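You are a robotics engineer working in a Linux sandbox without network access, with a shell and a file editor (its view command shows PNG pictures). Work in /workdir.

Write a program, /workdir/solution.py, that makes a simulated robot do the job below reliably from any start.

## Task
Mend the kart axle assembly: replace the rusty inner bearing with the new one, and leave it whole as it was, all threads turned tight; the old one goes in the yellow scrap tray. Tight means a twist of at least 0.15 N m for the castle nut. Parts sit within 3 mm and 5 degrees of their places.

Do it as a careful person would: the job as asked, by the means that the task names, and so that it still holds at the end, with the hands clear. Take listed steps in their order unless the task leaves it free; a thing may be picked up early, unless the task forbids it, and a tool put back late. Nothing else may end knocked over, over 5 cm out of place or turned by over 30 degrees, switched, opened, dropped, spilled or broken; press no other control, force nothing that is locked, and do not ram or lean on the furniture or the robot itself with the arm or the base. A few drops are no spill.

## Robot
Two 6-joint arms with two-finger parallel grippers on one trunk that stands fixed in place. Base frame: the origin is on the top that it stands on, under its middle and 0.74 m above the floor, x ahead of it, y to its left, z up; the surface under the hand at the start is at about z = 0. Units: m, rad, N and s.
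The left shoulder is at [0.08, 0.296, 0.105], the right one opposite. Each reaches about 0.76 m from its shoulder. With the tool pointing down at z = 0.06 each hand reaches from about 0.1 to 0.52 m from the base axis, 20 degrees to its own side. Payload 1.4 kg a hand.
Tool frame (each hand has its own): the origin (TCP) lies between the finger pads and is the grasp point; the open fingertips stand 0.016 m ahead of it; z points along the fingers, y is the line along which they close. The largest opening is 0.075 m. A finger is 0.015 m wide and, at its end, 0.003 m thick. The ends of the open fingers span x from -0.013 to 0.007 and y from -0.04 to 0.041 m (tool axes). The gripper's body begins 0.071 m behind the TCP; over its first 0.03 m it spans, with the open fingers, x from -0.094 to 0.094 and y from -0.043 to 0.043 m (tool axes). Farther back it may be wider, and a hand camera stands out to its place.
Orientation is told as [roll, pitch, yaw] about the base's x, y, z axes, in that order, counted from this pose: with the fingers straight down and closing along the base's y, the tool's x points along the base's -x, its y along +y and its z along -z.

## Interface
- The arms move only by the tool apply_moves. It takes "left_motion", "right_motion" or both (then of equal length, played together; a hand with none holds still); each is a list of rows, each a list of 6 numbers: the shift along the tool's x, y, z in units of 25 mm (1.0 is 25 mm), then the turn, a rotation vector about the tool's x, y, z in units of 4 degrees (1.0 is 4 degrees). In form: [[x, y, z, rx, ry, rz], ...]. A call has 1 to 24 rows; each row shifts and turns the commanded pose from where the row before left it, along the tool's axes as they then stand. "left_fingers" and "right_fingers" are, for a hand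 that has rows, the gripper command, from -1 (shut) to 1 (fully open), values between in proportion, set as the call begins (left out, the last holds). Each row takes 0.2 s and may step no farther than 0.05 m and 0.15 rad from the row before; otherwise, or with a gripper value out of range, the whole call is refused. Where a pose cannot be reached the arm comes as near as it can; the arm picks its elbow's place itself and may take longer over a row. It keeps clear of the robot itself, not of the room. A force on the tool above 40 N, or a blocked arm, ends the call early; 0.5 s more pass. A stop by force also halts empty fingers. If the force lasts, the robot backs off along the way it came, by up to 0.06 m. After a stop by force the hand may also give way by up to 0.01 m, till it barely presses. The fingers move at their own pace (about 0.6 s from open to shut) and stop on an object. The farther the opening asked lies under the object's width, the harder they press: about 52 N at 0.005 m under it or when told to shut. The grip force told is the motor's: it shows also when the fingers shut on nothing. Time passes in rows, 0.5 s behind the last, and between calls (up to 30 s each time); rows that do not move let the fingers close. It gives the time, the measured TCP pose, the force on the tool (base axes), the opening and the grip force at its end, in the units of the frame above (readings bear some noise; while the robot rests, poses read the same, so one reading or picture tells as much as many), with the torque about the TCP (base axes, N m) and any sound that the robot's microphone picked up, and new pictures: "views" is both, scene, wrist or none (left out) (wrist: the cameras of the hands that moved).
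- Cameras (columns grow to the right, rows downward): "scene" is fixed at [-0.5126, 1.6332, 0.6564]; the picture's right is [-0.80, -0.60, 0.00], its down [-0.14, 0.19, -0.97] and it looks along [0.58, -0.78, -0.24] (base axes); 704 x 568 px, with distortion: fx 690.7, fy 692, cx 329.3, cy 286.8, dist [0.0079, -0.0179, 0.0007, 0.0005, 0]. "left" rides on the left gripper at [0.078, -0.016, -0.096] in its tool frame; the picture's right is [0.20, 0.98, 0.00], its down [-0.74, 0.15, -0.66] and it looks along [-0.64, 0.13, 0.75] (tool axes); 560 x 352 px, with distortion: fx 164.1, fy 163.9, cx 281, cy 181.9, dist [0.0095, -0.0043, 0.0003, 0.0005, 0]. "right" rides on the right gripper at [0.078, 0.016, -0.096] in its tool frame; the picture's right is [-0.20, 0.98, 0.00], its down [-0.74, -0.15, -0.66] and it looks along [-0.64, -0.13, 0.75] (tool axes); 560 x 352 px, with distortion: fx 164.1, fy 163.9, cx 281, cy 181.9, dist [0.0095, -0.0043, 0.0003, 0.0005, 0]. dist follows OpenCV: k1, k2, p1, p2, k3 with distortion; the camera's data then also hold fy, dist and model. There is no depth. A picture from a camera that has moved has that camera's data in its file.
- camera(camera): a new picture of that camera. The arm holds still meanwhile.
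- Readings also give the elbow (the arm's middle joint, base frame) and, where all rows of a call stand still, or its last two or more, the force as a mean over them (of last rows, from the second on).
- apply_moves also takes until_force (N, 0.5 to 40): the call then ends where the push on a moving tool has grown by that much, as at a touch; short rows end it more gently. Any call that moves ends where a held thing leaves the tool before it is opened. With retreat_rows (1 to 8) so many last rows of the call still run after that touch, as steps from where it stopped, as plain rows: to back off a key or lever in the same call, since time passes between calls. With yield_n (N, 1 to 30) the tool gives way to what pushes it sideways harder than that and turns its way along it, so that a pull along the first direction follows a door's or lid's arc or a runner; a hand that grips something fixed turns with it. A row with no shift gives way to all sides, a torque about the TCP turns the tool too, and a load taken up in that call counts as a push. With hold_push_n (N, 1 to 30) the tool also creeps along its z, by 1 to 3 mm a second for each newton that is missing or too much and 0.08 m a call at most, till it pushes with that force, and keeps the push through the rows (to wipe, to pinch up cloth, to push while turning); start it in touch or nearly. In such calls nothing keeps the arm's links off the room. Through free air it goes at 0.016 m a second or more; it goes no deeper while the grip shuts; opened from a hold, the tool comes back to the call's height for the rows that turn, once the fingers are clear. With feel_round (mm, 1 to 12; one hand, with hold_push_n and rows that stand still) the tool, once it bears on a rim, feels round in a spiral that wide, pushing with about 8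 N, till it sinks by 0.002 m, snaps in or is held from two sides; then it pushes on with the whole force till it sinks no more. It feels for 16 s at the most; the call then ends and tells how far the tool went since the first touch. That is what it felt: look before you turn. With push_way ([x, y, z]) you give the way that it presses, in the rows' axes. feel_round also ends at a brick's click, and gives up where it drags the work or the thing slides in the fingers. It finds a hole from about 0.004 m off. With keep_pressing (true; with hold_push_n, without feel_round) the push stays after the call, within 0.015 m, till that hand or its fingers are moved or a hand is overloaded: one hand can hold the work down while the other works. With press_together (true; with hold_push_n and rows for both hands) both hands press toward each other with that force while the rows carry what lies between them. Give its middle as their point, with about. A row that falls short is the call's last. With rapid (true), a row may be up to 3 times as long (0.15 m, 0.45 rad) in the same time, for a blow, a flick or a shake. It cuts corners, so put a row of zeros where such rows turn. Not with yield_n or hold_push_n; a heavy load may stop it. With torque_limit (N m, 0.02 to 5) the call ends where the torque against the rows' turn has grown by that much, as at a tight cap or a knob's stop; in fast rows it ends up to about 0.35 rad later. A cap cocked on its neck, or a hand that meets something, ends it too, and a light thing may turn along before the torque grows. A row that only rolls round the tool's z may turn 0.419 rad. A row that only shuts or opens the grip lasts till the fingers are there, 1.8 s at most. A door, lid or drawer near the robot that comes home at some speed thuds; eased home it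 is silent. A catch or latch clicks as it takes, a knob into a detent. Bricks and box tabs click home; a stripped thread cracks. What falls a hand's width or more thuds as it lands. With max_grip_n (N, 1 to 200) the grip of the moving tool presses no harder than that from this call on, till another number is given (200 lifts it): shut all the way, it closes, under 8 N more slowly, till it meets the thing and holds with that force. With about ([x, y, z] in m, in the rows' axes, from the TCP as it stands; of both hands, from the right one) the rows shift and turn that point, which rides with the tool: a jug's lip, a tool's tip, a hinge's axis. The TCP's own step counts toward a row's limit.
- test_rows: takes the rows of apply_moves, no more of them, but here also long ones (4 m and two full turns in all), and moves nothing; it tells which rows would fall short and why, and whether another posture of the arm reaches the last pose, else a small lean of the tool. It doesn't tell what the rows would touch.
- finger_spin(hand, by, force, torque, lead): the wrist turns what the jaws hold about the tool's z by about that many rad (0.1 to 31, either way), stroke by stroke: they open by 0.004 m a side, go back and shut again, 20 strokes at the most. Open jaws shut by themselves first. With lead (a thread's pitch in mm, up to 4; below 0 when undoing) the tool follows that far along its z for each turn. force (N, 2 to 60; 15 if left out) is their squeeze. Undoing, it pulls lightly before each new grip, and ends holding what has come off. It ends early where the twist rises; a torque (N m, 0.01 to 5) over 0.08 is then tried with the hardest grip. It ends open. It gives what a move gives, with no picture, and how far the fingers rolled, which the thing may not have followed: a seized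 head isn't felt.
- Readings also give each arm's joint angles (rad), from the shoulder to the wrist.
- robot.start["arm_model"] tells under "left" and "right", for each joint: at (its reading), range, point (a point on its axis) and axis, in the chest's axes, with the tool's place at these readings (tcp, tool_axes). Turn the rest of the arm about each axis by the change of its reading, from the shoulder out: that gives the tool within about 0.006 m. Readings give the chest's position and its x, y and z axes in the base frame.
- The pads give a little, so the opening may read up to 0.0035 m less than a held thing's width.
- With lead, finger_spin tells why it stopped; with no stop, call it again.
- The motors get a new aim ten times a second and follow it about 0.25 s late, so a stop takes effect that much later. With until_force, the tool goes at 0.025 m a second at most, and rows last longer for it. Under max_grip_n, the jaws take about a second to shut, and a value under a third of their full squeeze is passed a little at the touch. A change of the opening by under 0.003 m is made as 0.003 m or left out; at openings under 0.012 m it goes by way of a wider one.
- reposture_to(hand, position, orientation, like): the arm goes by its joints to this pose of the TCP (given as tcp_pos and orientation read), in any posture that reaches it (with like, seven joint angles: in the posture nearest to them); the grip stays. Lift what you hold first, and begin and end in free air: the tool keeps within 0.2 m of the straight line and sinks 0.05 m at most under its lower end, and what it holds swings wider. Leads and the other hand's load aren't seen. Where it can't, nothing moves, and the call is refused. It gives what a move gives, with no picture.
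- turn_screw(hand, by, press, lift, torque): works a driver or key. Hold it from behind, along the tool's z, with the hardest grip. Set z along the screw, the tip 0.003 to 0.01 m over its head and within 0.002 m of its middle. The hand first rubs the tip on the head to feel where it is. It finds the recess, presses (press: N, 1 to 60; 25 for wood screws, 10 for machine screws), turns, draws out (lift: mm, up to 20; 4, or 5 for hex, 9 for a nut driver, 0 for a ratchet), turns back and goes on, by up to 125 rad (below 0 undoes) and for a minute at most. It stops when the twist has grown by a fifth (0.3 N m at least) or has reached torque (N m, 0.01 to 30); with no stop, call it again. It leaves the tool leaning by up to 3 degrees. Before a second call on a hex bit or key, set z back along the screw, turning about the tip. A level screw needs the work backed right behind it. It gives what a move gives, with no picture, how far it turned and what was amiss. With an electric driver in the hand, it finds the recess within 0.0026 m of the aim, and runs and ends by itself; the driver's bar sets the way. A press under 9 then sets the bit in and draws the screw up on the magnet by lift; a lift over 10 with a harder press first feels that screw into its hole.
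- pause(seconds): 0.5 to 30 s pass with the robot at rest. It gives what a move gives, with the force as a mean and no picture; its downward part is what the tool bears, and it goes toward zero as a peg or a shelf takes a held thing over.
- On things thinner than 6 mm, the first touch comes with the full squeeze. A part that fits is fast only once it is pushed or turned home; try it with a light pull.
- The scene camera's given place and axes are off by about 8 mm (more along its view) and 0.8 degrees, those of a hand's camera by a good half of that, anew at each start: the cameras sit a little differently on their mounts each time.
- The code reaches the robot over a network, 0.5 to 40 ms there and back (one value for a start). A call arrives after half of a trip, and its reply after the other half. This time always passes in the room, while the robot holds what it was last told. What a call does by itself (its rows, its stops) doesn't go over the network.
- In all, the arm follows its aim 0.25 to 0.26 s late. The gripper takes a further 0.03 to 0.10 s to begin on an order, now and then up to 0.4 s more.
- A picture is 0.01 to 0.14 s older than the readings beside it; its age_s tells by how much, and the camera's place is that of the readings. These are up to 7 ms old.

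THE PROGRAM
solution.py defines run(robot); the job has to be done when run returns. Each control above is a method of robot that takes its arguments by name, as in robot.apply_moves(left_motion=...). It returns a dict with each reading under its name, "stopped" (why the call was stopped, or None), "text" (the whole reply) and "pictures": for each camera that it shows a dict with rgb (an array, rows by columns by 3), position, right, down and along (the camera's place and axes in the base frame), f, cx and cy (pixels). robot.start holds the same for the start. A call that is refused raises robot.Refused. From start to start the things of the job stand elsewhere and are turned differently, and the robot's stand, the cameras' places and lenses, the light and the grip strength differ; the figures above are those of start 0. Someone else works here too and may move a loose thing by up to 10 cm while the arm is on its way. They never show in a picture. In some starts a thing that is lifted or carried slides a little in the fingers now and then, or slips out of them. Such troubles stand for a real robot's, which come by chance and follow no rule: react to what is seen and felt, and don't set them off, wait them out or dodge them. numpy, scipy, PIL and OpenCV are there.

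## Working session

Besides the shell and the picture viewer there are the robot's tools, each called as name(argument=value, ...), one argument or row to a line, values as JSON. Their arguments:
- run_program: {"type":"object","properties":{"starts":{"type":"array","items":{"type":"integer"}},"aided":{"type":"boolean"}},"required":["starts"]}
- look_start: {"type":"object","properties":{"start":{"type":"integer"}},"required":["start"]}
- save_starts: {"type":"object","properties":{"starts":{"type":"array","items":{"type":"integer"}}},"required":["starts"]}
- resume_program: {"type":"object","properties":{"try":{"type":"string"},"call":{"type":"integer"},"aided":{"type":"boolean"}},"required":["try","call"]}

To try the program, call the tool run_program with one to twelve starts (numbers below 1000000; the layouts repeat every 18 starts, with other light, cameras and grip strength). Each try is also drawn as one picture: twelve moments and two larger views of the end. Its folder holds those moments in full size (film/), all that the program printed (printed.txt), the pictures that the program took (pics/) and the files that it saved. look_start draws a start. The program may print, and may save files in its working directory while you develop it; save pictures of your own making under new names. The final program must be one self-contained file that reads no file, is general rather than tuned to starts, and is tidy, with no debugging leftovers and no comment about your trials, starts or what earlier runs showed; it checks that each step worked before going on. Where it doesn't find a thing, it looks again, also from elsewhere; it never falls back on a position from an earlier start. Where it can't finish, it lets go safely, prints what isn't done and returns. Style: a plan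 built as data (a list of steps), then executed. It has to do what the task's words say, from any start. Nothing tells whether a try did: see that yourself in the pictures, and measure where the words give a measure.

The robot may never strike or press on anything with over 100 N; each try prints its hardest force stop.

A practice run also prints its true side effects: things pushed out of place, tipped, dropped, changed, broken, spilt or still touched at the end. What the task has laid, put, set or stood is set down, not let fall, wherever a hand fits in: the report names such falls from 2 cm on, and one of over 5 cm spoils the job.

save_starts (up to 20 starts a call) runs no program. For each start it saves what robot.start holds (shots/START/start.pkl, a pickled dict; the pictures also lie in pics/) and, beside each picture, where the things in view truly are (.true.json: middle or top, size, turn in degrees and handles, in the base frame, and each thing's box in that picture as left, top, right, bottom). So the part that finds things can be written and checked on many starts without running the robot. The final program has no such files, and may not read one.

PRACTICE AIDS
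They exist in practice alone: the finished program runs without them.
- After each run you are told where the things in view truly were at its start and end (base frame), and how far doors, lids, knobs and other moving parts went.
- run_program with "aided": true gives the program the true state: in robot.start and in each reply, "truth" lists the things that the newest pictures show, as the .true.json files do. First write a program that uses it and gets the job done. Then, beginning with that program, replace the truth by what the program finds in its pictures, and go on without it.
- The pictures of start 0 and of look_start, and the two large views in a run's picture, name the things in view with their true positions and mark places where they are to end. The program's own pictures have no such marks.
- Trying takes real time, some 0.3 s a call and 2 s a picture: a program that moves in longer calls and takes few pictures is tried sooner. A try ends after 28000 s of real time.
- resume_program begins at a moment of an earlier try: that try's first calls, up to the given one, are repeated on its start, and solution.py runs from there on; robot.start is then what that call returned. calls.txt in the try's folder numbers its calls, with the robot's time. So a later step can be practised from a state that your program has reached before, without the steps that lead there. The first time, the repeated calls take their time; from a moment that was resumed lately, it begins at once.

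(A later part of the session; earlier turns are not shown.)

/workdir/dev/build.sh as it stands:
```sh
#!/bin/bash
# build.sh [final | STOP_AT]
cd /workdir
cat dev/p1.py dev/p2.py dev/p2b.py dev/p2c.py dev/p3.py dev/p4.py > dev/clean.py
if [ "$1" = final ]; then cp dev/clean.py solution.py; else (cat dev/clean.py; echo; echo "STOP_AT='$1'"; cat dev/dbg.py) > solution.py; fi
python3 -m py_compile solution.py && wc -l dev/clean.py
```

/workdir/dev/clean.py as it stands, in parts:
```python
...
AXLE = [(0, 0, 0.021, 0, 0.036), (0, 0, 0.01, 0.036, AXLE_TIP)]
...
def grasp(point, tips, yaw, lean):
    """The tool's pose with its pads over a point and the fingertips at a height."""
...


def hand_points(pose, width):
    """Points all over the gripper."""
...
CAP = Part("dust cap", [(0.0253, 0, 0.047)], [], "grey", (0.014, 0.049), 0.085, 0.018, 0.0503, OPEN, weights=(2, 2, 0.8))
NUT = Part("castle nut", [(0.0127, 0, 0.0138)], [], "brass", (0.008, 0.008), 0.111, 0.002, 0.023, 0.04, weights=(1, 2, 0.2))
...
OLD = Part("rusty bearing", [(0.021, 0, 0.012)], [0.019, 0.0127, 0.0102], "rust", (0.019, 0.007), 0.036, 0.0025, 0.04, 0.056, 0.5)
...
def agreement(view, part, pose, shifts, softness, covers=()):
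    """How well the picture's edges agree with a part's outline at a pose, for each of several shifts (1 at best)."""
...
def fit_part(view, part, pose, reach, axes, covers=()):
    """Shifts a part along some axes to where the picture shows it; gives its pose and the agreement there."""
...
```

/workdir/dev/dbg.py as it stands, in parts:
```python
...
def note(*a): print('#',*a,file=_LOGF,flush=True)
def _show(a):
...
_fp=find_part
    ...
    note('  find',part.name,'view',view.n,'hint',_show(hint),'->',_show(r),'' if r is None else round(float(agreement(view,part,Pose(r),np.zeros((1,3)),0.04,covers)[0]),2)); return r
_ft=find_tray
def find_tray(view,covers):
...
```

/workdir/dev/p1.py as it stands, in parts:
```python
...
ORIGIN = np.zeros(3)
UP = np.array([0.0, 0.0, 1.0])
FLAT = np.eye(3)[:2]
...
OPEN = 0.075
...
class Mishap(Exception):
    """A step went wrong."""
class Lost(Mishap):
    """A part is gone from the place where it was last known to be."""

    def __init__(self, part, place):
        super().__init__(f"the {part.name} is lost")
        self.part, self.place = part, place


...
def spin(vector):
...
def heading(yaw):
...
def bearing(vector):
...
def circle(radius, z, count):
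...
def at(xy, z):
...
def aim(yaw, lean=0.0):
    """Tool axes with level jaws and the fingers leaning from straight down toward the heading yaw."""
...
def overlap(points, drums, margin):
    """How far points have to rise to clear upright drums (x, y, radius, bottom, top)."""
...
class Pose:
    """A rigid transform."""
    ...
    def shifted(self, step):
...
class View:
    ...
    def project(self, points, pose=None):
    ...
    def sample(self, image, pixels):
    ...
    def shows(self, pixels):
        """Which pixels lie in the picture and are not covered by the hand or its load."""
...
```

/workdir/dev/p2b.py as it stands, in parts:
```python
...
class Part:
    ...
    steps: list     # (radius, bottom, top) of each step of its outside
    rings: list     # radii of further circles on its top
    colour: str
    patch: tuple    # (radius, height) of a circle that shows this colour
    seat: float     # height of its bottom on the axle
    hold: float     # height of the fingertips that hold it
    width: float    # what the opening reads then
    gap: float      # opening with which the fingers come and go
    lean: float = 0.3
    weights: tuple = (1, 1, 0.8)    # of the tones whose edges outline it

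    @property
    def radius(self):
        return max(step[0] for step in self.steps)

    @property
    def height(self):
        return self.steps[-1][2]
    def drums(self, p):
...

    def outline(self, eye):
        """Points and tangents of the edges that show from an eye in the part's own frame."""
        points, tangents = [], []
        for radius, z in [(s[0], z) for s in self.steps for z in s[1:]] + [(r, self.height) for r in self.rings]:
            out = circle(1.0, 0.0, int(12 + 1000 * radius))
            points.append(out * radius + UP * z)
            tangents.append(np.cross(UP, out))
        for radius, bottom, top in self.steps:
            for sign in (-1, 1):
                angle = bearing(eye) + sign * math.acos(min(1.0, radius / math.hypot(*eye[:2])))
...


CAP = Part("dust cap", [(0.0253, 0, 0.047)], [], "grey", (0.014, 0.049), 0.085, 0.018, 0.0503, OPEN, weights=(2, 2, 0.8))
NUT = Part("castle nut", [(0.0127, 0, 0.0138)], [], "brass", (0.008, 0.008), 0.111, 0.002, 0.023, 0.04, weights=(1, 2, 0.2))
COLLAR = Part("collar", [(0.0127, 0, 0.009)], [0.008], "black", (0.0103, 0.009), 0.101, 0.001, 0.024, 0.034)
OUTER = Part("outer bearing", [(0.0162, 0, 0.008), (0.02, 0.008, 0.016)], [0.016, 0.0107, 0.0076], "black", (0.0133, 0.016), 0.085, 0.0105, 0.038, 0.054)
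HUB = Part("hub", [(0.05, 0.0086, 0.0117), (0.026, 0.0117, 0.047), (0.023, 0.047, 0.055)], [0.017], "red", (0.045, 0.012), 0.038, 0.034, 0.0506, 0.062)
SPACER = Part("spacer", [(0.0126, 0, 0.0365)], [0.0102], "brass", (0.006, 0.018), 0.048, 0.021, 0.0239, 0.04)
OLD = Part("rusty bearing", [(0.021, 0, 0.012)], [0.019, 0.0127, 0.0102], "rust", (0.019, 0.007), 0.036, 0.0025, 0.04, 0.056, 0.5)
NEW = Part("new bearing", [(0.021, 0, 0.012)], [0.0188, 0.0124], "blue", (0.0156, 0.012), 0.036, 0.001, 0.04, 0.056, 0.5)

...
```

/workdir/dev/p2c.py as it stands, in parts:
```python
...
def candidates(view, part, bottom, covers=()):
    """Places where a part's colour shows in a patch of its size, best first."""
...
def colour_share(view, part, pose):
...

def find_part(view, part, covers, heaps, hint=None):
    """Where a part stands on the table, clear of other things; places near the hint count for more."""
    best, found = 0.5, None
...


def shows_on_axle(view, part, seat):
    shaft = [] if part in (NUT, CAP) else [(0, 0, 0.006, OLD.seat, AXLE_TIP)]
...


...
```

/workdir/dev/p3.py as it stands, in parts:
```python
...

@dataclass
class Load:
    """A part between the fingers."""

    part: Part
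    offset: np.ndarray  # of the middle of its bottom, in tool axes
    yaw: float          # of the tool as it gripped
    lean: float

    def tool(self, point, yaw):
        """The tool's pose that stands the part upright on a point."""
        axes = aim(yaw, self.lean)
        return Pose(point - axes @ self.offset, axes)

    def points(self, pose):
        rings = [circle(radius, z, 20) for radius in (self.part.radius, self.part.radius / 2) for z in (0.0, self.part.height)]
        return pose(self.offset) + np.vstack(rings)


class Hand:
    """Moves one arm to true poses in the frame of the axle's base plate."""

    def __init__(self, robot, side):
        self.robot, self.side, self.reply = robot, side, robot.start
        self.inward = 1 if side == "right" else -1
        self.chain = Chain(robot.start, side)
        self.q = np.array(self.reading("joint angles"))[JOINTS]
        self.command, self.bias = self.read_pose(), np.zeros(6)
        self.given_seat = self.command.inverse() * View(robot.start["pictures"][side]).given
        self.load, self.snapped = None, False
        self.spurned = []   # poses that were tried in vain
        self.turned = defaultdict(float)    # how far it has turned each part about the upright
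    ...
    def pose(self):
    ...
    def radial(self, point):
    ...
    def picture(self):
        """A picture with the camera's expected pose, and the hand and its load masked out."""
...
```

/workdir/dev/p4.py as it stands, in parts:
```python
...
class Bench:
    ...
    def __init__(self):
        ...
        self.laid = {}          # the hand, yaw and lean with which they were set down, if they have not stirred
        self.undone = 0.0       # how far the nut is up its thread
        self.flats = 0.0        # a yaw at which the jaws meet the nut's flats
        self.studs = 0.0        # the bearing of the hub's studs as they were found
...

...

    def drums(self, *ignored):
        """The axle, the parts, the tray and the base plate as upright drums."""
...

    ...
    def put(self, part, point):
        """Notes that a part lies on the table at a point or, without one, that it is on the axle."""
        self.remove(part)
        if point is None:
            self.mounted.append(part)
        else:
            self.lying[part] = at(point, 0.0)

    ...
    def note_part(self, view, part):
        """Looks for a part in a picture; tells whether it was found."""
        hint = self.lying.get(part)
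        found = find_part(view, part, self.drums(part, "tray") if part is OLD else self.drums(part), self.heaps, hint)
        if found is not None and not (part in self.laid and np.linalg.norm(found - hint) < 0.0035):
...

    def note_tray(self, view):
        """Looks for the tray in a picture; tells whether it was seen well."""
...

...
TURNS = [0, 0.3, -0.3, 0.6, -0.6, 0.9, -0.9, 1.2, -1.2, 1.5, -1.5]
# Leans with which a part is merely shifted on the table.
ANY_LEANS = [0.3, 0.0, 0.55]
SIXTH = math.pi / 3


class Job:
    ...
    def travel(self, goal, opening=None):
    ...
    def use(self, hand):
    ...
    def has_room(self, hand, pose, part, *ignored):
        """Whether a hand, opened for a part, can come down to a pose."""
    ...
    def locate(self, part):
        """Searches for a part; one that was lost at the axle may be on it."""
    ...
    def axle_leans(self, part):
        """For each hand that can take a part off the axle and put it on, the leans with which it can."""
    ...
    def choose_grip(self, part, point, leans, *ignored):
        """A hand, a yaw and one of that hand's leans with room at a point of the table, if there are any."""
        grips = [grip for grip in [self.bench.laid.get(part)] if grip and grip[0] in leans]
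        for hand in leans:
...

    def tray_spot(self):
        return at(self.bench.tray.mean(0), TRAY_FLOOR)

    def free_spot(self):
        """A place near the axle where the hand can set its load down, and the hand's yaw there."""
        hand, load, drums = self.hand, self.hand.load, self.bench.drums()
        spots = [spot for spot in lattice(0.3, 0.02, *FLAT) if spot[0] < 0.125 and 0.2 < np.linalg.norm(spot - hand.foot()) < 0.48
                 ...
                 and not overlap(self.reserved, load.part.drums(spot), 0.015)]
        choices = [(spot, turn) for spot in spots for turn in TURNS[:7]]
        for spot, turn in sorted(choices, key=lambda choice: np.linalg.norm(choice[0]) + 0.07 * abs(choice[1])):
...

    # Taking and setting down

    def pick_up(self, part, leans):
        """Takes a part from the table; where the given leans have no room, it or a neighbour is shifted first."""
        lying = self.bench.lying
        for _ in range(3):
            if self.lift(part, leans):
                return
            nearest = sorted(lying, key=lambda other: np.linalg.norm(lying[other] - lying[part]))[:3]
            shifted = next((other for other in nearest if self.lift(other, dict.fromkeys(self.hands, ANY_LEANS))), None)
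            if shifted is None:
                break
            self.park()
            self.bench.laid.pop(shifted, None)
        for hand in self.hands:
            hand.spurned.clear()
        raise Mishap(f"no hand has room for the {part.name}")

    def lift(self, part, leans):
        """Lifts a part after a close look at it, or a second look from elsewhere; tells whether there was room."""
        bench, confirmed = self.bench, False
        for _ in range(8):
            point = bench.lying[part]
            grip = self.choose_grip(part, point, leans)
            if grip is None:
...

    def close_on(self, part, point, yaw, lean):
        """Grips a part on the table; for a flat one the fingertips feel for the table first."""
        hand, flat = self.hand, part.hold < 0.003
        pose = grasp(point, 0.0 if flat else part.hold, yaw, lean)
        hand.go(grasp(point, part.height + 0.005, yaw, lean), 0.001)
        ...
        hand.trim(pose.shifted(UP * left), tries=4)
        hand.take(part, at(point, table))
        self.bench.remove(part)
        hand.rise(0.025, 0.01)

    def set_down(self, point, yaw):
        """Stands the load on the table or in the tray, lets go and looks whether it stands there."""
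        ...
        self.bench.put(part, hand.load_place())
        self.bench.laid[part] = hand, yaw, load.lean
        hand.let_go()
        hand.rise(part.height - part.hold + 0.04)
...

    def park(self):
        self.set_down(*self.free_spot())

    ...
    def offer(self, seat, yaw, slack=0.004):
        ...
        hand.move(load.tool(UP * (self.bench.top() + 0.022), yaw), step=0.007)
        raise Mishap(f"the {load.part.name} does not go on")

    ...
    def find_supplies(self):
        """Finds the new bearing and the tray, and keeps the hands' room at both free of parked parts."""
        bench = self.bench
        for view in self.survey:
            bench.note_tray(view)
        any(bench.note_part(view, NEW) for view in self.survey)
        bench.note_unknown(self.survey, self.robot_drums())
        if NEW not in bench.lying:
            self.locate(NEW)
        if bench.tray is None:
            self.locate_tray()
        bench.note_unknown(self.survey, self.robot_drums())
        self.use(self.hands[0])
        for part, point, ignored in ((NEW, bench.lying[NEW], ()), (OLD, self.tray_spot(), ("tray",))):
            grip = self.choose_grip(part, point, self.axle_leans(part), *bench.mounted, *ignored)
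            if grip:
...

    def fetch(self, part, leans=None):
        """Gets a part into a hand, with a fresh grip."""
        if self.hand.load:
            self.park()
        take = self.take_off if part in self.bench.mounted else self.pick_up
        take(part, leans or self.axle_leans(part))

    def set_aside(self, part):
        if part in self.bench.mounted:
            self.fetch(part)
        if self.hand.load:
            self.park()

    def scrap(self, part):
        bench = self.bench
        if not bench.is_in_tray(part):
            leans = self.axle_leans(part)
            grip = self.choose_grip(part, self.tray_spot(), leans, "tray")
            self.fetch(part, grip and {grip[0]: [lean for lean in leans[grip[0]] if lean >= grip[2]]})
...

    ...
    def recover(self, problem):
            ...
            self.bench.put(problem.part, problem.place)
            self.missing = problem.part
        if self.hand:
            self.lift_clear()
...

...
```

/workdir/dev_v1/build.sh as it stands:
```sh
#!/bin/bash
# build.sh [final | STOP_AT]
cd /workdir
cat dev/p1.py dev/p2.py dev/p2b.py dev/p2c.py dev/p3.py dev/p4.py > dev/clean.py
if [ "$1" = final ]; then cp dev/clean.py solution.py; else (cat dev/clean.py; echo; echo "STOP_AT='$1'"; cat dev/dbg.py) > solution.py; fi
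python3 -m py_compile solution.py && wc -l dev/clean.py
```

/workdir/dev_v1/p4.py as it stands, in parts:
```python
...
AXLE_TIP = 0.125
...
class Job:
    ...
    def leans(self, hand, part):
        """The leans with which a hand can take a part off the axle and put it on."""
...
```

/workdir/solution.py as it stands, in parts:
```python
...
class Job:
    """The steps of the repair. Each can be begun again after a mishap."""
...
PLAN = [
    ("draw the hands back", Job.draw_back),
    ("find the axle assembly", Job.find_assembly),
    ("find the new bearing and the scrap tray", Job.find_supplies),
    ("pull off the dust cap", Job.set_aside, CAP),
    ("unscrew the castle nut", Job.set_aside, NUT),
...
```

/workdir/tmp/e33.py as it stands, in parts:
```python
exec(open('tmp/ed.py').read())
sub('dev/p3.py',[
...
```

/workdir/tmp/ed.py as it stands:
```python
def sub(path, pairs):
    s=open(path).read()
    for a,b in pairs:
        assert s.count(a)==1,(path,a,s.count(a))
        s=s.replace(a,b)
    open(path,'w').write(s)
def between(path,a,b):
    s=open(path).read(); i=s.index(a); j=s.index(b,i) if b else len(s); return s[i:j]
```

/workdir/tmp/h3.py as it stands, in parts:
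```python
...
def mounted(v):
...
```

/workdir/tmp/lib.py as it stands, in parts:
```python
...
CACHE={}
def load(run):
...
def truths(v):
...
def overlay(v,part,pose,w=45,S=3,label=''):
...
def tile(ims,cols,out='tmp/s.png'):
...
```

```bash
cd /workdir && cat tmp/t7.py; cat > tmp/t8.py <<'E'
exec(open('tmp/lib.py').read())
for run in ('024_start11','023_start9','023_start1','026_start53'):
    print(run)
    for v in load(run):
        for p,(pos,t) in truths(v).items():
            if t['tilt']>30: print('  ',v.n,p.name,np.round(pos*1000),t['tilt'],round(np.linalg.norm(pos-v.pose.p),2),v.tag[-40:])
E
python3 tmp/t8.py | awk 'NR<90'
```

```text
exec(open('tmp/lib.py').read())
ims=[]
def crop(v,pos,label,w=30,S=5):
    c=np.clip(v.project(pos),0,[559,351]).astype(int)
    im=cv2.copyMakeBorder(bgr(v),w,w,w,w,0)[c[1]:c[1]+2*w,c[0]:c[0]+2*w]
    im=cv2.resize(im,None,fx=S,fy=S,interpolation=cv2.INTER_CUBIC); cv2.putText(im,label,(3,12),0,0.42,(0,255,255),1); return im
for run,part,k in (('023_start1',NUT,4),('023_start9',NUT,2),('025_start36',NUT,2),('024_start11',CAP,2),('025_start36',CAP,2)):
    L=[]
    for v in load(run):
        t=truths(v).get(part)
        if t and t[0][2]<0.004 and v.shows(v.project(t[0])) and (t[1]['tilt']>10 or run.startswith('025')): L.append((np.linalg.norm(v.pose.p-t[0]),v,t))
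    for d,v,t in sorted(L,key=lambda x:x[0])[:k]: ims.append(crop(v,t[0]+UP*part.height/2,f'{run}:{v.n} d{d:.2f} t{t[1]["tilt"]}',*((20,7) if part is NUT else (70,2))))
tile(ims,4)
024_start11
   1227 dust cap [-90. 170.   0.] 180 0.17 
   1232 dust cap [-90. 170.   0.] 180 0.24 ver the dust cap is lost/locate dust cap
   1234 dust cap [-90. 170.   0.] 180 0.25 ver the dust cap is lost/locate dust cap
   1236 dust cap [-90. 170.   0.] 180 0.24 ver the dust cap is lost/locate dust cap
   1238 dust cap [-90. 170.   0.] 180 0.31 ver the dust cap is lost/locate dust cap
   1240 dust cap [-90. 170.   0.] 180 0.2 pick_up dust cap lr/lift dust cap lr
   1259 dust cap [  2.   5. 147.] 179 0.15 held
   1289 dust cap [ -2. 123.   0.] 180 0.2 park/set_down [  0. 120.   0.] -0.502
   1291 dust cap [ -2. 123.   0.] 180 0.2 pick_up dust cap lr/lift dust cap lr
   1304 dust cap [  0.   3. 150.] 180 0.14 held
   1334 dust cap [ -1. 123.   0.] 180 0.19 park/set_down [  0. 120.   0.] -0.502
   1337 dust cap [ -1. 123.   0.] 180 0.27 ver the dust cap is lost/locate dust cap
   1339 dust cap [ -1. 123.   0.] 180 0.2 pick_up dust cap lr/lift dust cap lr
   1355 dust cap [  3.   3. 147.] 179 0.14 held
   1386 dust cap [  0. 122.   0.] 180 0.19 park/set_down [  0. 120.   0.] -0.502
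023_start9
   186 castle nut [159.  76.   0.] 180 0.36 take_off castle nut lr
   191 castle nut [159.  76.   0.] 180 0.33 the castle nut is lost/locate castle nut
   193 castle nut [159.  76.   0.] 180 0.33 the castle nut is lost/locate castle nut
   195 castle nut [159.  76.   0.] 180 0.32 take_off collar lr
   211 castle nut [159.  76.   0.] 180 0.32 take_off collar lr
   216 castle nut [159.  76.   0.] 180 0.33 recover the collar is lost/locate collar
   218 castle nut [159.  76.   0.] 180 0.36 recover the collar is lost/locate collar
   220 castle nut [159.  76.   0.] 180 0.31 recover the collar is lost/locate collar
   222 castle nut [159.  76.   0.] 180 0.39 recover the collar is lost/locate collar
   224 castle nut [159.  76.   0.] 180 0.38 recover the collar is lost/locate collar
   226 castle nut [159.  76.   0.] 180 0.41 recover the collar is lost/locate collar
   228 castle nut [159.  76.   0.] 180 0.29 recover the collar is lost/locate collar
   230 castle nut [159.  76.   0.] 180 0.32 recover the collar is lost/locate collar
   236 castle nut [159.  76.   0.] 180 0.42 e collar is lost/locate collar/calibrate
   238 castle nut [159.  76.   0.] 180 0.42 e collar is lost/locate collar/calibrate
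   240 castle nut [159.  76.   0.] 180 0.42 e collar is lost/locate collar/calibrate
   242 castle nut [159.  76.   0.] 180 0.43 e collar is lost/locate collar/calibrate
   244 castle nut [159.  76.   0.] 180 0.37 e collar is lost/locate collar/calibrate
   246 castle nut [159.  76.   0.] 180 0.42 e collar is lost/locate collar/calibrate
   248 castle nut [159.  76.   0.] 180 0.34 e collar is lost/locate collar/calibrate
   250 castle nut [159.  76.   0.] 180 0.35 e collar is lost/locate collar/calibrate
   252 castle nut [159.  76.   0.] 180 0.4 e collar is lost/locate collar/calibrate
   254 castle nut [159.  76.   0.] 180 0.36 e collar is lost/locate collar/calibrate
   256 castle nut [159.  76.   0.] 180 0.37 recover the collar is lost/locate collar
   258 castle nut [159.  76.   0.] 180 0.39 recover the collar is lost/locate collar
   260 castle nut [159.  76.   0.] 180 0.36 recover the collar is lost/locate collar
   262 castle nut [159.  76.   0.] 180 0.49 recover the collar is lost/locate collar
   264 castle nut [159.  76.   0.] 180 0.5 recover the collar is lost/locate collar
   266 castle nut [159.  76.   0.] 180 0.5 recover the collar is lost/locate collar
   268 castle nut [159.  76.   0.] 180 0.41 recover the collar is lost/locate collar
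   270 castle nut [159.  76.   0.] 180 0.38 recover the collar is lost/locate collar
   275 castle nut [159.  76.   0.] 180 0.32 take_off collar lr
   300 castle nut [159.  76.   0.] 180 0.34 park/set_down [-100.   60.    0.] -1.
   302 castle nut [159.  76.   0.] 180 0.32 take_off outer bearing lr
   315 castle nut [159.  76.   0.] 180 0.32 take_off outer bearing lr
   320 castle nut [159.  76.   0.] 180 0.33 uter bearing is los/locate outer bearing
   322 castle nut [159.  76.   0.] 180 0.32 take_off outer bearing lr
   344 castle nut [159.  76.   0.] 180 0.3 park/set_down [  0. 120.   0.] -0.813
   346 castle nut [159.  76.   0.] 180 0.32 take_off hub lr
   359 castle nut [159.  76.   0.] 180 0.3 take_off hub lr
   364 castle nut [159.  76.   0.] 180 0.33 recover the hub is lost/locate hub
   366 castle nut [159.  76.   0.] 180 0.32 take_off hub lr
   390 castle nut [159.  76.   0.] 180 0.32 park/set_down [ -40. -140.    0.] -1.
   392 castle nut [159.  76.   0.] 180 0.32 take_off spacer lr
   408 castle nut [159.  76.   0.] 180 0.31 take_off spacer lr
   413 castle nut [159.  76.   0.] 180 0.33 recover the spacer is lost/locate spacer
   415 castle nut [159.  76.   0.] 180 0.32 take_off spacer lr
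   435 castle nut [159.  76.   0.] 180 0.34 park/set_down [-100.    0.    0.] -1.
   437 castle nut [159.  76.   0.] 180 0.31 take_off rusty bearing l
   452 castle nut [159.  76.   0.] 180 0.28 take_off rusty bearing l
   457 castle nut [159.  76.   0.] 180 0.33 usty bearing is los/locate rusty bearing
   459 castle nut [159.  76.   0.] 180 0.31 take_off rusty bearing l
   469 castle nut [159.  76.   0.] 180 0.31 
   481 castle nut [159.  76.   0.] 180 0.26 set_down [105.9 219.2   4. ] -0.
023_start1
   179 castle nut [ 60. 137.   0.] 90 0.32 take_off castle nut rl
   184 castle nut [ 60. 137.   0.] 90 0.33 the castle nut is lost/locate castle nut
   186 castle nut [ 60. 137.   0.] 90 0.34 the castle nut is lost/locate castle nut
   188 castle nut [ 60. 137.   0.] 90 0.32 take_off collar rl
   203 castle nut [ 60. 137.   0.] 90 0.32 take_off collar rl
   208 castle nut [ 60. 137.   0.] 90 0.34 recover the collar is lost/locate collar
   210 castle nut [ 60. 137.   0.] 90 0.35 recover the collar is lost/locate collar
   212 castle nut [ 60. 137.   0.] 90 0.35 recover the collar is lost/locate collar
   216 castle nut [ 60. 137.   0.] 90 0.44 recover the collar is lost/locate collar
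   218 castle nut [ 60. 137.   0.] 90 0.43 recover the collar is lost/locate collar
   220 castle nut [ 60. 137.   0.] 90 0.36 recover the collar is lost/locate collar
   222 castle nut [ 60. 137.   0.] 90 0.33 recover the collar is lost/locate collar
   228 castle nut [ 60. 137.   0.] 90 0.3 e collar is lost/locate collar/calibrate
   230 castle nut [ 60. 137.   0.] 90 0.3 e collar is lost/locate collar/calibrate
   232 castle nut [ 60. 137.   0.] 90 0.3 e collar is lost/locate collar/calibrate
   234 castle nut [ 60. 137.   0.] 90 0.31 e collar is lost/locate collar/calibrate
   236 castle nut [ 60. 137.   0.] 90 0.29 e collar is lost/locate collar/calibrate
```

```bash
cd /workdir && cat > tmp/t9.py <<'E'
import glob,os
exec(open('tmp/lib.py').read())
rows=[]
for p in sorted(glob.glob('runs/02[3456]_*')):
    run=os.path.basename(p)
    if not os.path.exists(p+'/shots.pkl'): continue
    for v in load(run):
        for part,(pos,t) in truths(v).items():
            if part in (CAP,NUT) and pos[2]<0.004 and (t['tilt']<5 or t['tilt']>175) and np.linalg.norm(pos-v.pose.p)<(0.27 if part is CAP else 0.22) and v.shows(v.project(pos+UP*part.height)) and part.name in v.tag and 'held' not in v.tag:
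                pose,s=fit_part(v,part,Pose(pos),0.005,FLAT)
                if s<0.5: continue
                if part is CAP:
                    P=np.vstack([circle(r,0.049,24) for r in (0.005,0.01,0.015)])
                    tone=v.sample(v.tones,v.project(pose(P))[None])[0]
                    f=np.r_[np.median(tone,0),tone[:,2].std()]
                else:
                    f=[]
                    for r in (0.008,0.009,0.010):
                        tone=v.sample(v.tones,v.project(pose(circle(r,0.0145,72)))[None])[0]
                        f.append(np.abs(np.fft.rfft(tone[:,2]))[6]/36)
                rows.append((part.name,t['tilt']>90,run,v.n,np.linalg.norm(pos-v.pose.p),s,np.array(f)))
    CACHE.clear()
for name in ('dust cap','castle nut'):
    U=[r for r in rows if r[0]==name and not r[1]]
    print(name,len(U)); print(np.round(np.percentile([r[6] for r in U],[0,5,25,50,75,100],axis=0),3))
    for r in rows:
        if r[0]==name and r[1]: print('  down',r[2],r[3],round(r[4],2),round(r[5],2),np.round(r[6],3))
E
python3 tmp/t9.py
```

```text
dust cap 32
[[-0.126  0.089 -0.467  0.081]
 [-0.123  0.103 -0.427  0.102]
 [-0.111  0.132 -0.072  0.151]
 [-0.108  0.139 -0.027  0.176]
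 [-0.104  0.147  0.157  0.2  ]
 [-0.072  0.173  0.405  0.246]]
  down 024_start11 1240 0.2 0.63 [-0.16   0.19  -0.733  0.118]
  down 024_start11 1291 0.2 0.62 [-0.162  0.191 -0.7    0.078]
  down 024_start11 1337 0.27 0.71 [-0.153  0.188 -0.616  0.095]
  down 024_start11 1339 0.2 0.65 [-0.162  0.193 -0.688  0.107]
castle nut 34
[[0.03  0.035 0.014]
 [0.04  0.042 0.024]
 [0.118 0.13  0.081]
 [0.159 0.161 0.119]
 [0.187 0.241 0.22 ]
 [0.286 0.303 0.287]]
```

```bash
cd /workdir && rm -rf dev_v2 && cp -r dev dev_v2 && cat > tmp/e40.py <<'E'
exec(open('tmp/ed.py').read())
sub('dev/p1.py',[('''    """A part is gone from the place where it was last known to be."""

    def __init__(self, part, place):
        super().__init__(f"the {part.name} is lost")''','''    """A part is not to be had at the place where it was last known to be."""

    def __init__(self, part, place):
        super().__init__(f"the {part.name} is lost or out of reach")''')])
sub('dev/p2b.py',[
('''    lean: float = 0.3
''','''    least: float    # agreement with a picture from which it counts as found
    lean: float = 0.3
'''),
('''    def outline(self, eye):''','''    def on_side(self):
        """The poses in which it can lie on its side over the origin."""
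        along_x = Pose((-self.height / 2, 0, self.radius), spin([0, math.pi / 2, 0]))
        rolls = len(self.steps) == 1 and self.height > self.radius
        return [Pose(R=spin(UP * yaw)) * along_x for yaw in np.radians(np.arange(0, 180, 6)) if rolls]

    def outline(self, eye):'''),
('0.0503, OPEN, weights','0.0503, OPEN, 0.55, weights'),
('0.023, 0.04, weights','0.023, 0.04, 0.55, weights'),
('0.024, 0.034)','0.024, 0.034, 0.68)'),
('0.038, 0.054)','0.038, 0.054, 0.58)'),
('0.0506, 0.062)','0.0506, 0.062, 0.55)'),
('0.0239, 0.04)','0.0239, 0.04, 0.68)'),
('0.0025, 0.04, 0.056, 0.5)','0.0025, 0.04, 0.056, 0.55, lean=0.5)'),
('0.001, 0.04, 0.056, 0.5)','0.001, 0.04, 0.056, 0.6, lean=0.5)'),
])
sub('dev/p2c.py',[(between('dev/p2c.py','def find_part','def shows_on_axle'),'''def find_part(view, part, covers, heaps, hint, postures):
    """Where a part is on the table, clear of other things, and its axis; places near the hint count for more."""
    best, found = part.least, None
    for guess, posture in product(candidates(view, part, 0.0, covers) + ([] if hint is None else [hint]), postures):
        pose, score = fit_part(view, part, posture.shifted(guess), 0.012, FLAT, covers)
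        place = pose.p - posture.p
        if hint is not None:
            score += max(0.0, 0.1 - np.linalg.norm(place - hint))
        clear = overlap(place[None], AXLE + heaps, 0.02) < 0.1 and overlap(place[None], covers, 0.002) < 0.01
        if score > best and clear and np.linalg.norm(place) > part.radius + 0.018 and colour_share(view, part, pose) > 0.2:
            best, found = score, (place, pose.R[:, 2])
    return found


''')])
E
python3 tmp/e40.py && dev/build.sh "" && cat > tmp/t10.py <<'E'
import time
exec(open('tmp/lib.py').read())
def test(run,part,ns=None,tilted=True,k=6,far=0.36):
    c=0; ims=[]
    for v in load(run):
        t=truths(v).get(part)
        if not t or t[0][2]>0.004 or (t[1]['tilt']>30)!=tilted or np.linalg.norm(t[0]-v.pose.p)>far or not v.shows(v.project(t[0])) or 'held' in v.tag: continue
        if not tilted and part.name not in v.tag: continue
        mine=part.drums(v.lying[part.name]) if part.name in v.lying else []
        covers=[d for d in v.drums if d not in mine]
        t0=time.time(); res=[]
        for g,post in product(candidates(v,part,0.0,covers),[Pose()]+part.on_side()):
            pose,s=fit_part(v,part,post.shifted(g),0.012,FLAT,covers)
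            res.append((s,pose,pose.p-post.p,colour_share(v,part,pose)))
        up=max([r for r in res if r[1].R[2,2]>0.5],key=lambda r:r[0],default=None); sd=max([r for r in res if r[1].R[2,2]<0.5],key=lambda r:r[0],default=None)
        if up is None: print(run,v.n,'none'); continue
        print(run,v.n,part.name,'d',round(np.linalg.norm(t[0]-v.pose.p),2),'up',round(up[0],2),round(np.linalg.norm(up[2]-t[0])*1000),'side',round(sd[0],2),'err',np.round((sd[2]-t[0])[:2]*1000),'yaw',round(math.degrees(bearing(sd[1].R[:,2]))),'true',t[1].get('turn'),'col',round(sd[3],2),f'{time.time()-t0:.1f}s')
        ims.append(overlay(v,part,sd[1],30,5,f'{run}:{v.n}')); c+=1
        if c>=k: break
    return ims
if __name__=='__main__':
    ims=test('026_start53',SPACER)+test('023_start1',NUT)
    tile(ims,4)
    for run in ('025_start36','025_start37','025_start40'):
        for p in (SPACER,NUT,CAP): test(run,p,tilted=False,k=2)
E
python3 tmp/t10.py
```

```text
1677 dev/clean.py
026_start53 448 spacer d 0.26 up 0.39 153 side 0.74 err [0. 0.] yaw 60 true None col 1.0 3.1s
026_start53 450 spacer d 0.26 up 0.28 178 side 0.62 err [-0.  0.] yaw 60 true None col 1.0 2.9s
026_start53 452 spacer d 0.26 up 0.44 158 side 0.68 err [-0.  1.] yaw 60 true None col 1.0 3.0s
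026_start53 454 spacer d 0.32 up 0.39 160 side 0.63 err [1. 1.] yaw 60 true None col 1.0 2.3s
026_start53 456 spacer d 0.32 up 0.45 160 side 0.73 err [-0.  1.] yaw 60 true None col 1.0 3.4s
026_start53 458 spacer d 0.33 up 0.41 157 side 0.56 err [2. 0.] yaw 60 true None col 0.93 2.6s
023_start1 179 castle nut d 0.32 up 0.54 6 side 0.7 err [-444. -179.] yaw 84 true None col 1.0 2.1s
023_start1 184 castle nut d 0.33 up 0.73 7 side 0.59 err [-1.  3.] yaw 72 true None col 1.0 2.0s
023_start1 186 castle nut d 0.34 up 0.7 7 side 0.6 err [-2.  0.] yaw 72 true None col 0.92 2.0s
023_start1 188 castle nut d 0.32 up 0.67 7 side 0.59 err [-2.  3.] yaw 78 true None col 0.92 1.9s
023_start1 203 castle nut d 0.32 up 0.72 6 side 0.58 err [-3.  1.] yaw 78 true None col 0.89 2.6s
023_start1 208 castle nut d 0.34 up 0.72 6 side 0.59 err [-2.  3.] yaw 72 true None col 0.95 3.0s
025_start36 344 spacer d 0.2 up 0.93 1 side 0.61 err [-69.  -5.] yaw 12 true None col 0.99 3.0s
025_start36 499 castle nut d 0.18 up 0.77 1 side 0.69 err [-1. -4.] yaw 42 true None col 1.0 2.8s
025_start36 641 dust cap d 0.21 up 0.76 1 side 0.55 err [-2. -0.] yaw 18 true None col 1.0 3.3s
025_start37 348 spacer d 0.2 up 0.92 1 side 0.6 err [6. 4.] yaw 24 true None col 0.76 2.9s
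025_start37 504 castle nut d 0.18 up 0.76 2 side 0.66 err [-0. -3.] yaw 48 true None col 1.0 1.9s
025_start37 551 castle nut d 0.18 up 0.72 3 side 0.7 err [-1. -2.] yaw 48 true None col 1.0 2.3s
025_start37 700 dust cap d 0.2 up 0.75 2 side 0.55 err [-4.  0.] yaw 24 true None col 1.0 2.3s
025_start40 441 spacer d 0.2 up 0.92 1 side 0.53 err [-1. -6.] yaw 120 true None col 1.0 3.0s
025_start40 596 castle nut d 0.17 up 0.79 1 side 0.63 err [-5. -0.] yaw 174 true None col 1.0 2.0s
025_start40 857 dust cap d 0.2 up 0.69 2 side 0.45 err [-0. -1.] yaw 54 true None col 1.0 2.3s
```

View /workdir/tmp/s.png

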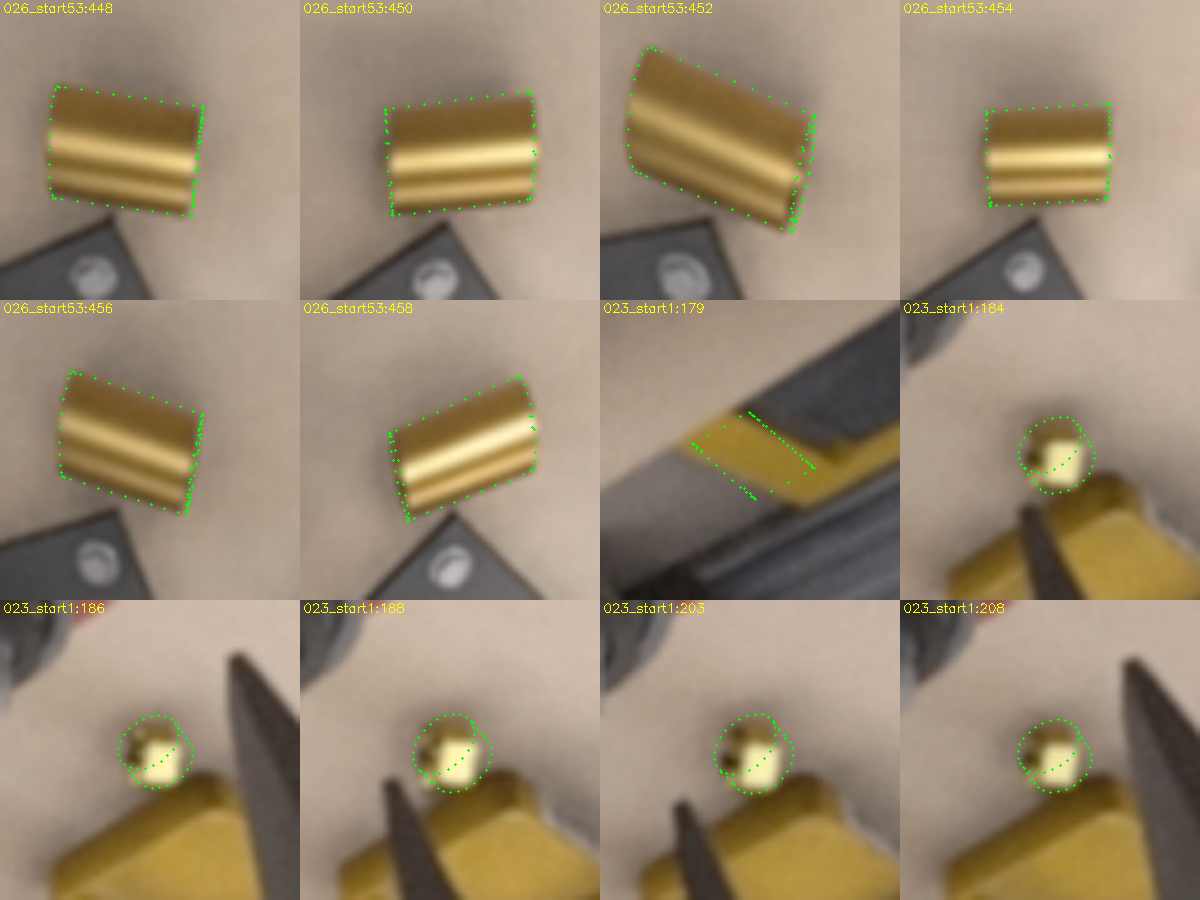

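```bash
cd /workdir && cat > tmp/e41.py <<'E'
exec(open('tmp/ed.py').read())
sub('dev/p2c.py',[(between('dev/p2c.py','def find_part','def shows_on_axle'),'''def find_part(view, part, covers, heaps, hint, postures):
    """Where a part is on the table, clear of other things, and its axis; places near the hint count for more."""
    best, found = 0.0, None
    for guess, posture in product(candidates(view, part, 0.0, covers) + ([] if hint is None else [hint]), postures):
        pose, score = fit_part(view, part, posture.shifted(guess), 0.012, FLAT, covers)
        place, axis = pose.p - posture.p, pose.R[:, 2]
        if hint is not None:
            score += max(0.0, 0.1 - np.linalg.norm(place - hint))
        clear = overlap(place[None], AXLE + heaps, 0.02) < 0.1 and overlap(place[None], covers, 0.002) < 0.01
        if (score > max(best, part.least if axis[2] > 0.5 else 0.58) and clear
                and np.linalg.norm(place) > part.radius + 0.018 and colour_share(view, part, pose) > 0.2):
            best, found = score, (place, axis)
    return found


''')])
sub('dev/p3.py',[
(between('dev/p3.py','@dataclass\nclass Load','    def points(self, pose)'),'''@dataclass
class Load:
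    """A part between the fingers."""

    part: Part
    offset: np.ndarray  # of the point under its middle, in tool axes
    yaw: float          # of the tool as it gripped
    lean: float         # with which the tool sets it down
    tilt: int = 0       # quarter turns by which it then is from upright, its top toward the wrist

    @property
    def is_ready(self):
        return self.tilt == 0 and self.lean > -0.2

    def tool(self, point, yaw):
        """The tool's pose that sets the part on a point."""
        axes = aim(yaw, self.lean)
        return Pose(point - axes @ self.offset, axes)

    def tip(self):
        """Has the tool lean back as far as the table allows, so that the part is set down a quarter turn nearer to upright."""
        tall, wide = np.roll([self.part.height / 2, self.part.radius], self.tilt)
        middle, before = self.offset + tall * aim(0.0, self.lean)[2], self.lean
        for self.lean in (-0.75, -0.65, -0.55, -0.45):
            under = tall * math.cos(before - self.lean) + wide * math.sin(before - self.lean)
            self.offset = middle - under * aim(0.0, self.lean)[2]
            if hand_points(self.tool(ORIGIN, 0.0), self.part.gap)[:, 2].min() > 0.005:
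                break
        self.tilt -= 1

'''),
])
sub('dev/p4.py',[
('''        self.undone = 0.0       # how far the nut is up its thread
''','''        self.fallen = set()     # parts that were lost at some time
        self.axes = defaultdict(lambda: UP)     # the way in which each part's top points
        self.undone = 0.0       # how far the nut is up its thread
'''),
('''    def drums(self, *ignored):''','''    def tilt(self, part):
        """Quarter turns by which a part is from upright."""
        return round(1 - self.axes[part][2])

    def hold(self, part):
        """The height of the fingertips that take a part from the table."""
        return min(part.hold, part.radius - 0.006) if self.tilt(part) == 1 else part.hold

    def drums(self, *ignored):'''),
(between('dev/p4.py','        hint = self.lying.get(part)\n        found','    def note_tray'),'''        hint, covers = self.lying.get(part), self.drums(part, "tray") if part is OLD else self.drums(part)
        found = find_part(view, part, covers, self.heaps, hint, [Pose()] + part.on_side() * (part in self.fallen))
        if found:
            place, axis = found
            self.axes[part] = axis if axis @ self.axes[part] > -0.5 else -axis
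            if part not in self.laid or np.linalg.norm(place - hint) > 0.0035:
                self.put(part, place)
        return bool(found)

'''),
('''ANY_LEANS = [0.3, 0.0, 0.55]
''','''ANY_LEANS = [0.3, 0.0, 0.55]
# Lean with which a toppled part is taken up to be tipped.
TIPPING_LEAN = 0.6
'''),
(between('dev/p4.py','        grips = [grip for grip in [self.bench.laid','    def tray_spot'),'''        bench = self.bench
        grips = [grip for grip in [bench.laid.get(part)] if grip and grip[0] in leans]
        for hand in leans:
            grips += [(hand, hand.radial(point) + turn, lean) for turn, lean in product(TURNS, leans[hand])]
        if bench.tilt(part) == 1:
            along = [bearing(sign * bench.axes[part]) for sign in (-1, 1)]
            grips = [(hand, yaw, lean) for yaw in along for hand in leans for lean in leans[hand]]
        for hand, yaw, lean in grips:
            if self.has_room(hand, grasp(point, point[2] + bench.hold(part), yaw, lean), part, *ignored):
                return hand, yaw, lean
        return None

'''),
(between('dev/p4.py','    def free_spot','        hand, load, drums'),'''    def free_spot(self, suits):
        """A place near the axle where the hand can set its load down, if possible one that suits, and the hand's yaw there."""
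'''),
(between('dev/p4.py','        choices = [(spot, turn)','    # Taking and'),'''        choices = sorted(product(spots, TURNS[:7] if load.is_ready else TURNS), key=lambda c: np.linalg.norm(c[0]) + 0.07 * abs(c[1]))
        for choosy, (spot, turn) in product((True, False), choices):
            yaw = hand.radial(spot) + turn
            poses = [load.tool(spot, yaw)] + [grasp(spot, 0.005, yaw, TIPPING_LEAN)] * (choosy and load.tilt > 0)
            if (not any(overlap(hand_points(pose, load.part.gap), drums, 0.012) for pose in poses)
                    and (not choosy or suits(spot)) and all(self.has_room(hand, pose, load.part) for pose in poses)):
                return spot, yaw
        raise Mishap(f"there is no free place for the {load.part.name}")

'''),
(between('dev/p4.py','        lying = self.bench.lying\n        for _ in range(3)','    def lift('),'''        lying = self.bench.lying
        for _ in range(3):
            if self.lift(part, leans):
                return
            place = lying[part]
            near = sorted(lying, key=lambda other: np.linalg.norm(lying[other] - place))
            near = [other for other in near[:3] if np.linalg.norm(lying[other] - place) < 0.15]
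            shifted = next((other for other in near if self.lift(other, dict.fromkeys(self.hands, ANY_LEANS))), None)
            if shifted is None:
                break
            self.park(lambda spot: self.choose_grip(part, spot, leans) if shifted is part else np.linalg.norm(spot - place) > 0.15)
            self.bench.laid.pop(shifted, None)
        for hand in self.hands:
            hand.spurned.clear()
        raise Lost(part, lying[part])

'''),
(between('dev/p4.py','            point = bench.lying[part]\n            grip','    def close_on('),'''            point, axis = bench.lying[part], bench.axes[part]
            grip = self.choose_grip(part, point, leans)
            if grip is None:
                return False
            hand, yaw, lean = grip
            if hand is not self.hand or not hand.calibrated:
                self.use(hand)
                continue
            hand.spurned.append(grasp(point, bench.hold(part), yaw, lean))
            self.travel(grasp(point, part.height + 0.04, yaw, lean), part.gap)
            seen = bench.note_part(hand.picture(), part)
            if (seen or confirmed) and np.linalg.norm(bench.lying[part] - point) < 0.006 and axis @ bench.axes[part] > 0.97:
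                self.close_on(part, bench.lying[part], yaw, lean)
                hand.spurned.pop()
                return True
            hand.spurned.pop()
            if not seen:
                self.locate(part)
                confirmed = np.linalg.norm(bench.lying[part] - point) < 0.006
        raise Mishap(f"the {part.name} could not be approached")

'''),
('''grasp(point, 0.0 if flat else part.hold, yaw, lean)''','''grasp(point, 0.0 if flat else self.bench.hold(part), yaw, lean)'''),
('''        hand.take(part, at(point, table))
''','''        hand.take(part, at(point, table))
        hand.load.tilt = self.bench.tilt(part)
        if hand.load.tilt and lean > TIPPING_LEAN - 0.1:
            hand.load.tip()
'''),
('''        self.bench.laid[part] = hand, yaw, load.lean
''','''        self.bench.axes[part] = (UP, -heading(yaw), -UP)[load.tilt]
        if load.is_ready:
            self.bench.laid[part] = hand, yaw, load.lean
'''),
('''    def park(self):
        self.set_down(*self.free_spot())''','''    def park(self, suits=lambda spot: True):
        self.set_down(*self.free_spot(suits))'''),
('''        raise Mishap(f"the {load.part.name} does not go on")''','''        if load.part is CAP and CAP in self.bench.fallen and seat + left > AXLE_TIP - 0.008:
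            load.tilt = 2
        raise Mishap(f"the {load.part.name} does not go on")'''),
(between('dev/p4.py','    def fetch(','    def scrap('),'''    def fetch(self, part, leans=None):
        """Gets a part into a hand, upright and with a fresh grip."""
        for _ in range(5):
            if self.hand.load:
                self.park()
            take = self.take_off if part in self.bench.mounted else self.pick_up
            take(part, dict.fromkeys(self.hands, [TIPPING_LEAN]) if self.bench.tilt(part) else leans or self.axle_leans(part))
            if self.hand.load.is_ready:
                return
        raise Mishap(f"the {part.name} does not stand up")

    def set_aside(self, part):
        if part in self.bench.mounted or self.bench.tilt(part):
            self.fetch(part)
        if self.hand.load:
            self.park()

'''),
('''            self.missing = problem.part
''','''            self.bench.fallen.add(problem.part)
            self.missing = problem.part
'''),
('''        if point is None:
            self.mounted.append(part)
''','''        if point is None:
            self.mounted.append(part)
            self.axes[part] = UP
'''),
])
sub('dev/dbg.py',[(between('dev/dbg.py','def find_part(','_ft=find_tray'),'''def find_part(view,part,covers,solids,hint,postures):
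    r=_fp(view,part,covers,solids,hint,postures); post=r and max(postures,key=lambda p:p.R[:,2]@r[1])
    note('  find',part.name,'view',view.n,'hint',_show(hint),'->',_show(r and r[0]),'' if r is None else str(round(float(agreement(view,part,post.shifted(r[0]),np.zeros((1,3)),0.04,covers)[0]),2))+('' if r[1][2]>0.5 else 'side%d'%math.degrees(bearing(r[1])))); return r
''')])
E
python3 tmp/e41.py && dev/build.sh ""
```

```text
1730 dev/clean.py
```

```bash
cd /workdir && cat > dev/x5.py <<'E'

# forced: the listed parts are taken for upside down once they are parked, so that they get two quarter turns
_sa=Job.set_aside; _flipped=set()
def set_aside(self,part):
    _sa(self,part)
    if part.name in FLIP and part not in _flipped:
        _flipped.add(part); self.bench.fallen.add(part); self.bench.axes[part]=-UP; print('flip',part.name,f'#{_N[0]}')
        _sa(self,part)
PLAN[:]=[(s[0],set_aside,*s[2:]) if s[1] is _sa else s for s in PLAN]
_sd=Job.set_down
def _sd2(self,point,yaw):
    load=self.hand.load
    try: _sd(self,point,yaw)
    finally:
        if not load.is_ready:
            t=[(x['centre'],x.get('tilt')) for x in self.hand.reply.get('truth') or [] if 'centre' in x and 'leaflet' not in x['name'] and load.part.name in x['name']]
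            print(' tipped',load.part.name,f'#{_N[0]}','lean',round(load.lean,2),'turn',round(yaw-self.hand.radial(point),1),'tilt',load.tilt,'now',self.bench.tilt(load.part),t)
Job.set_down=_sd2
E
dev/build.sh "" && echo "FLIP=['dust cap','castle nut','spacer']" >> solution.py && cat dev/x5.py >> solution.py && python3 -m py_compile solution.py
```

```text
1730 dev/clean.py
```

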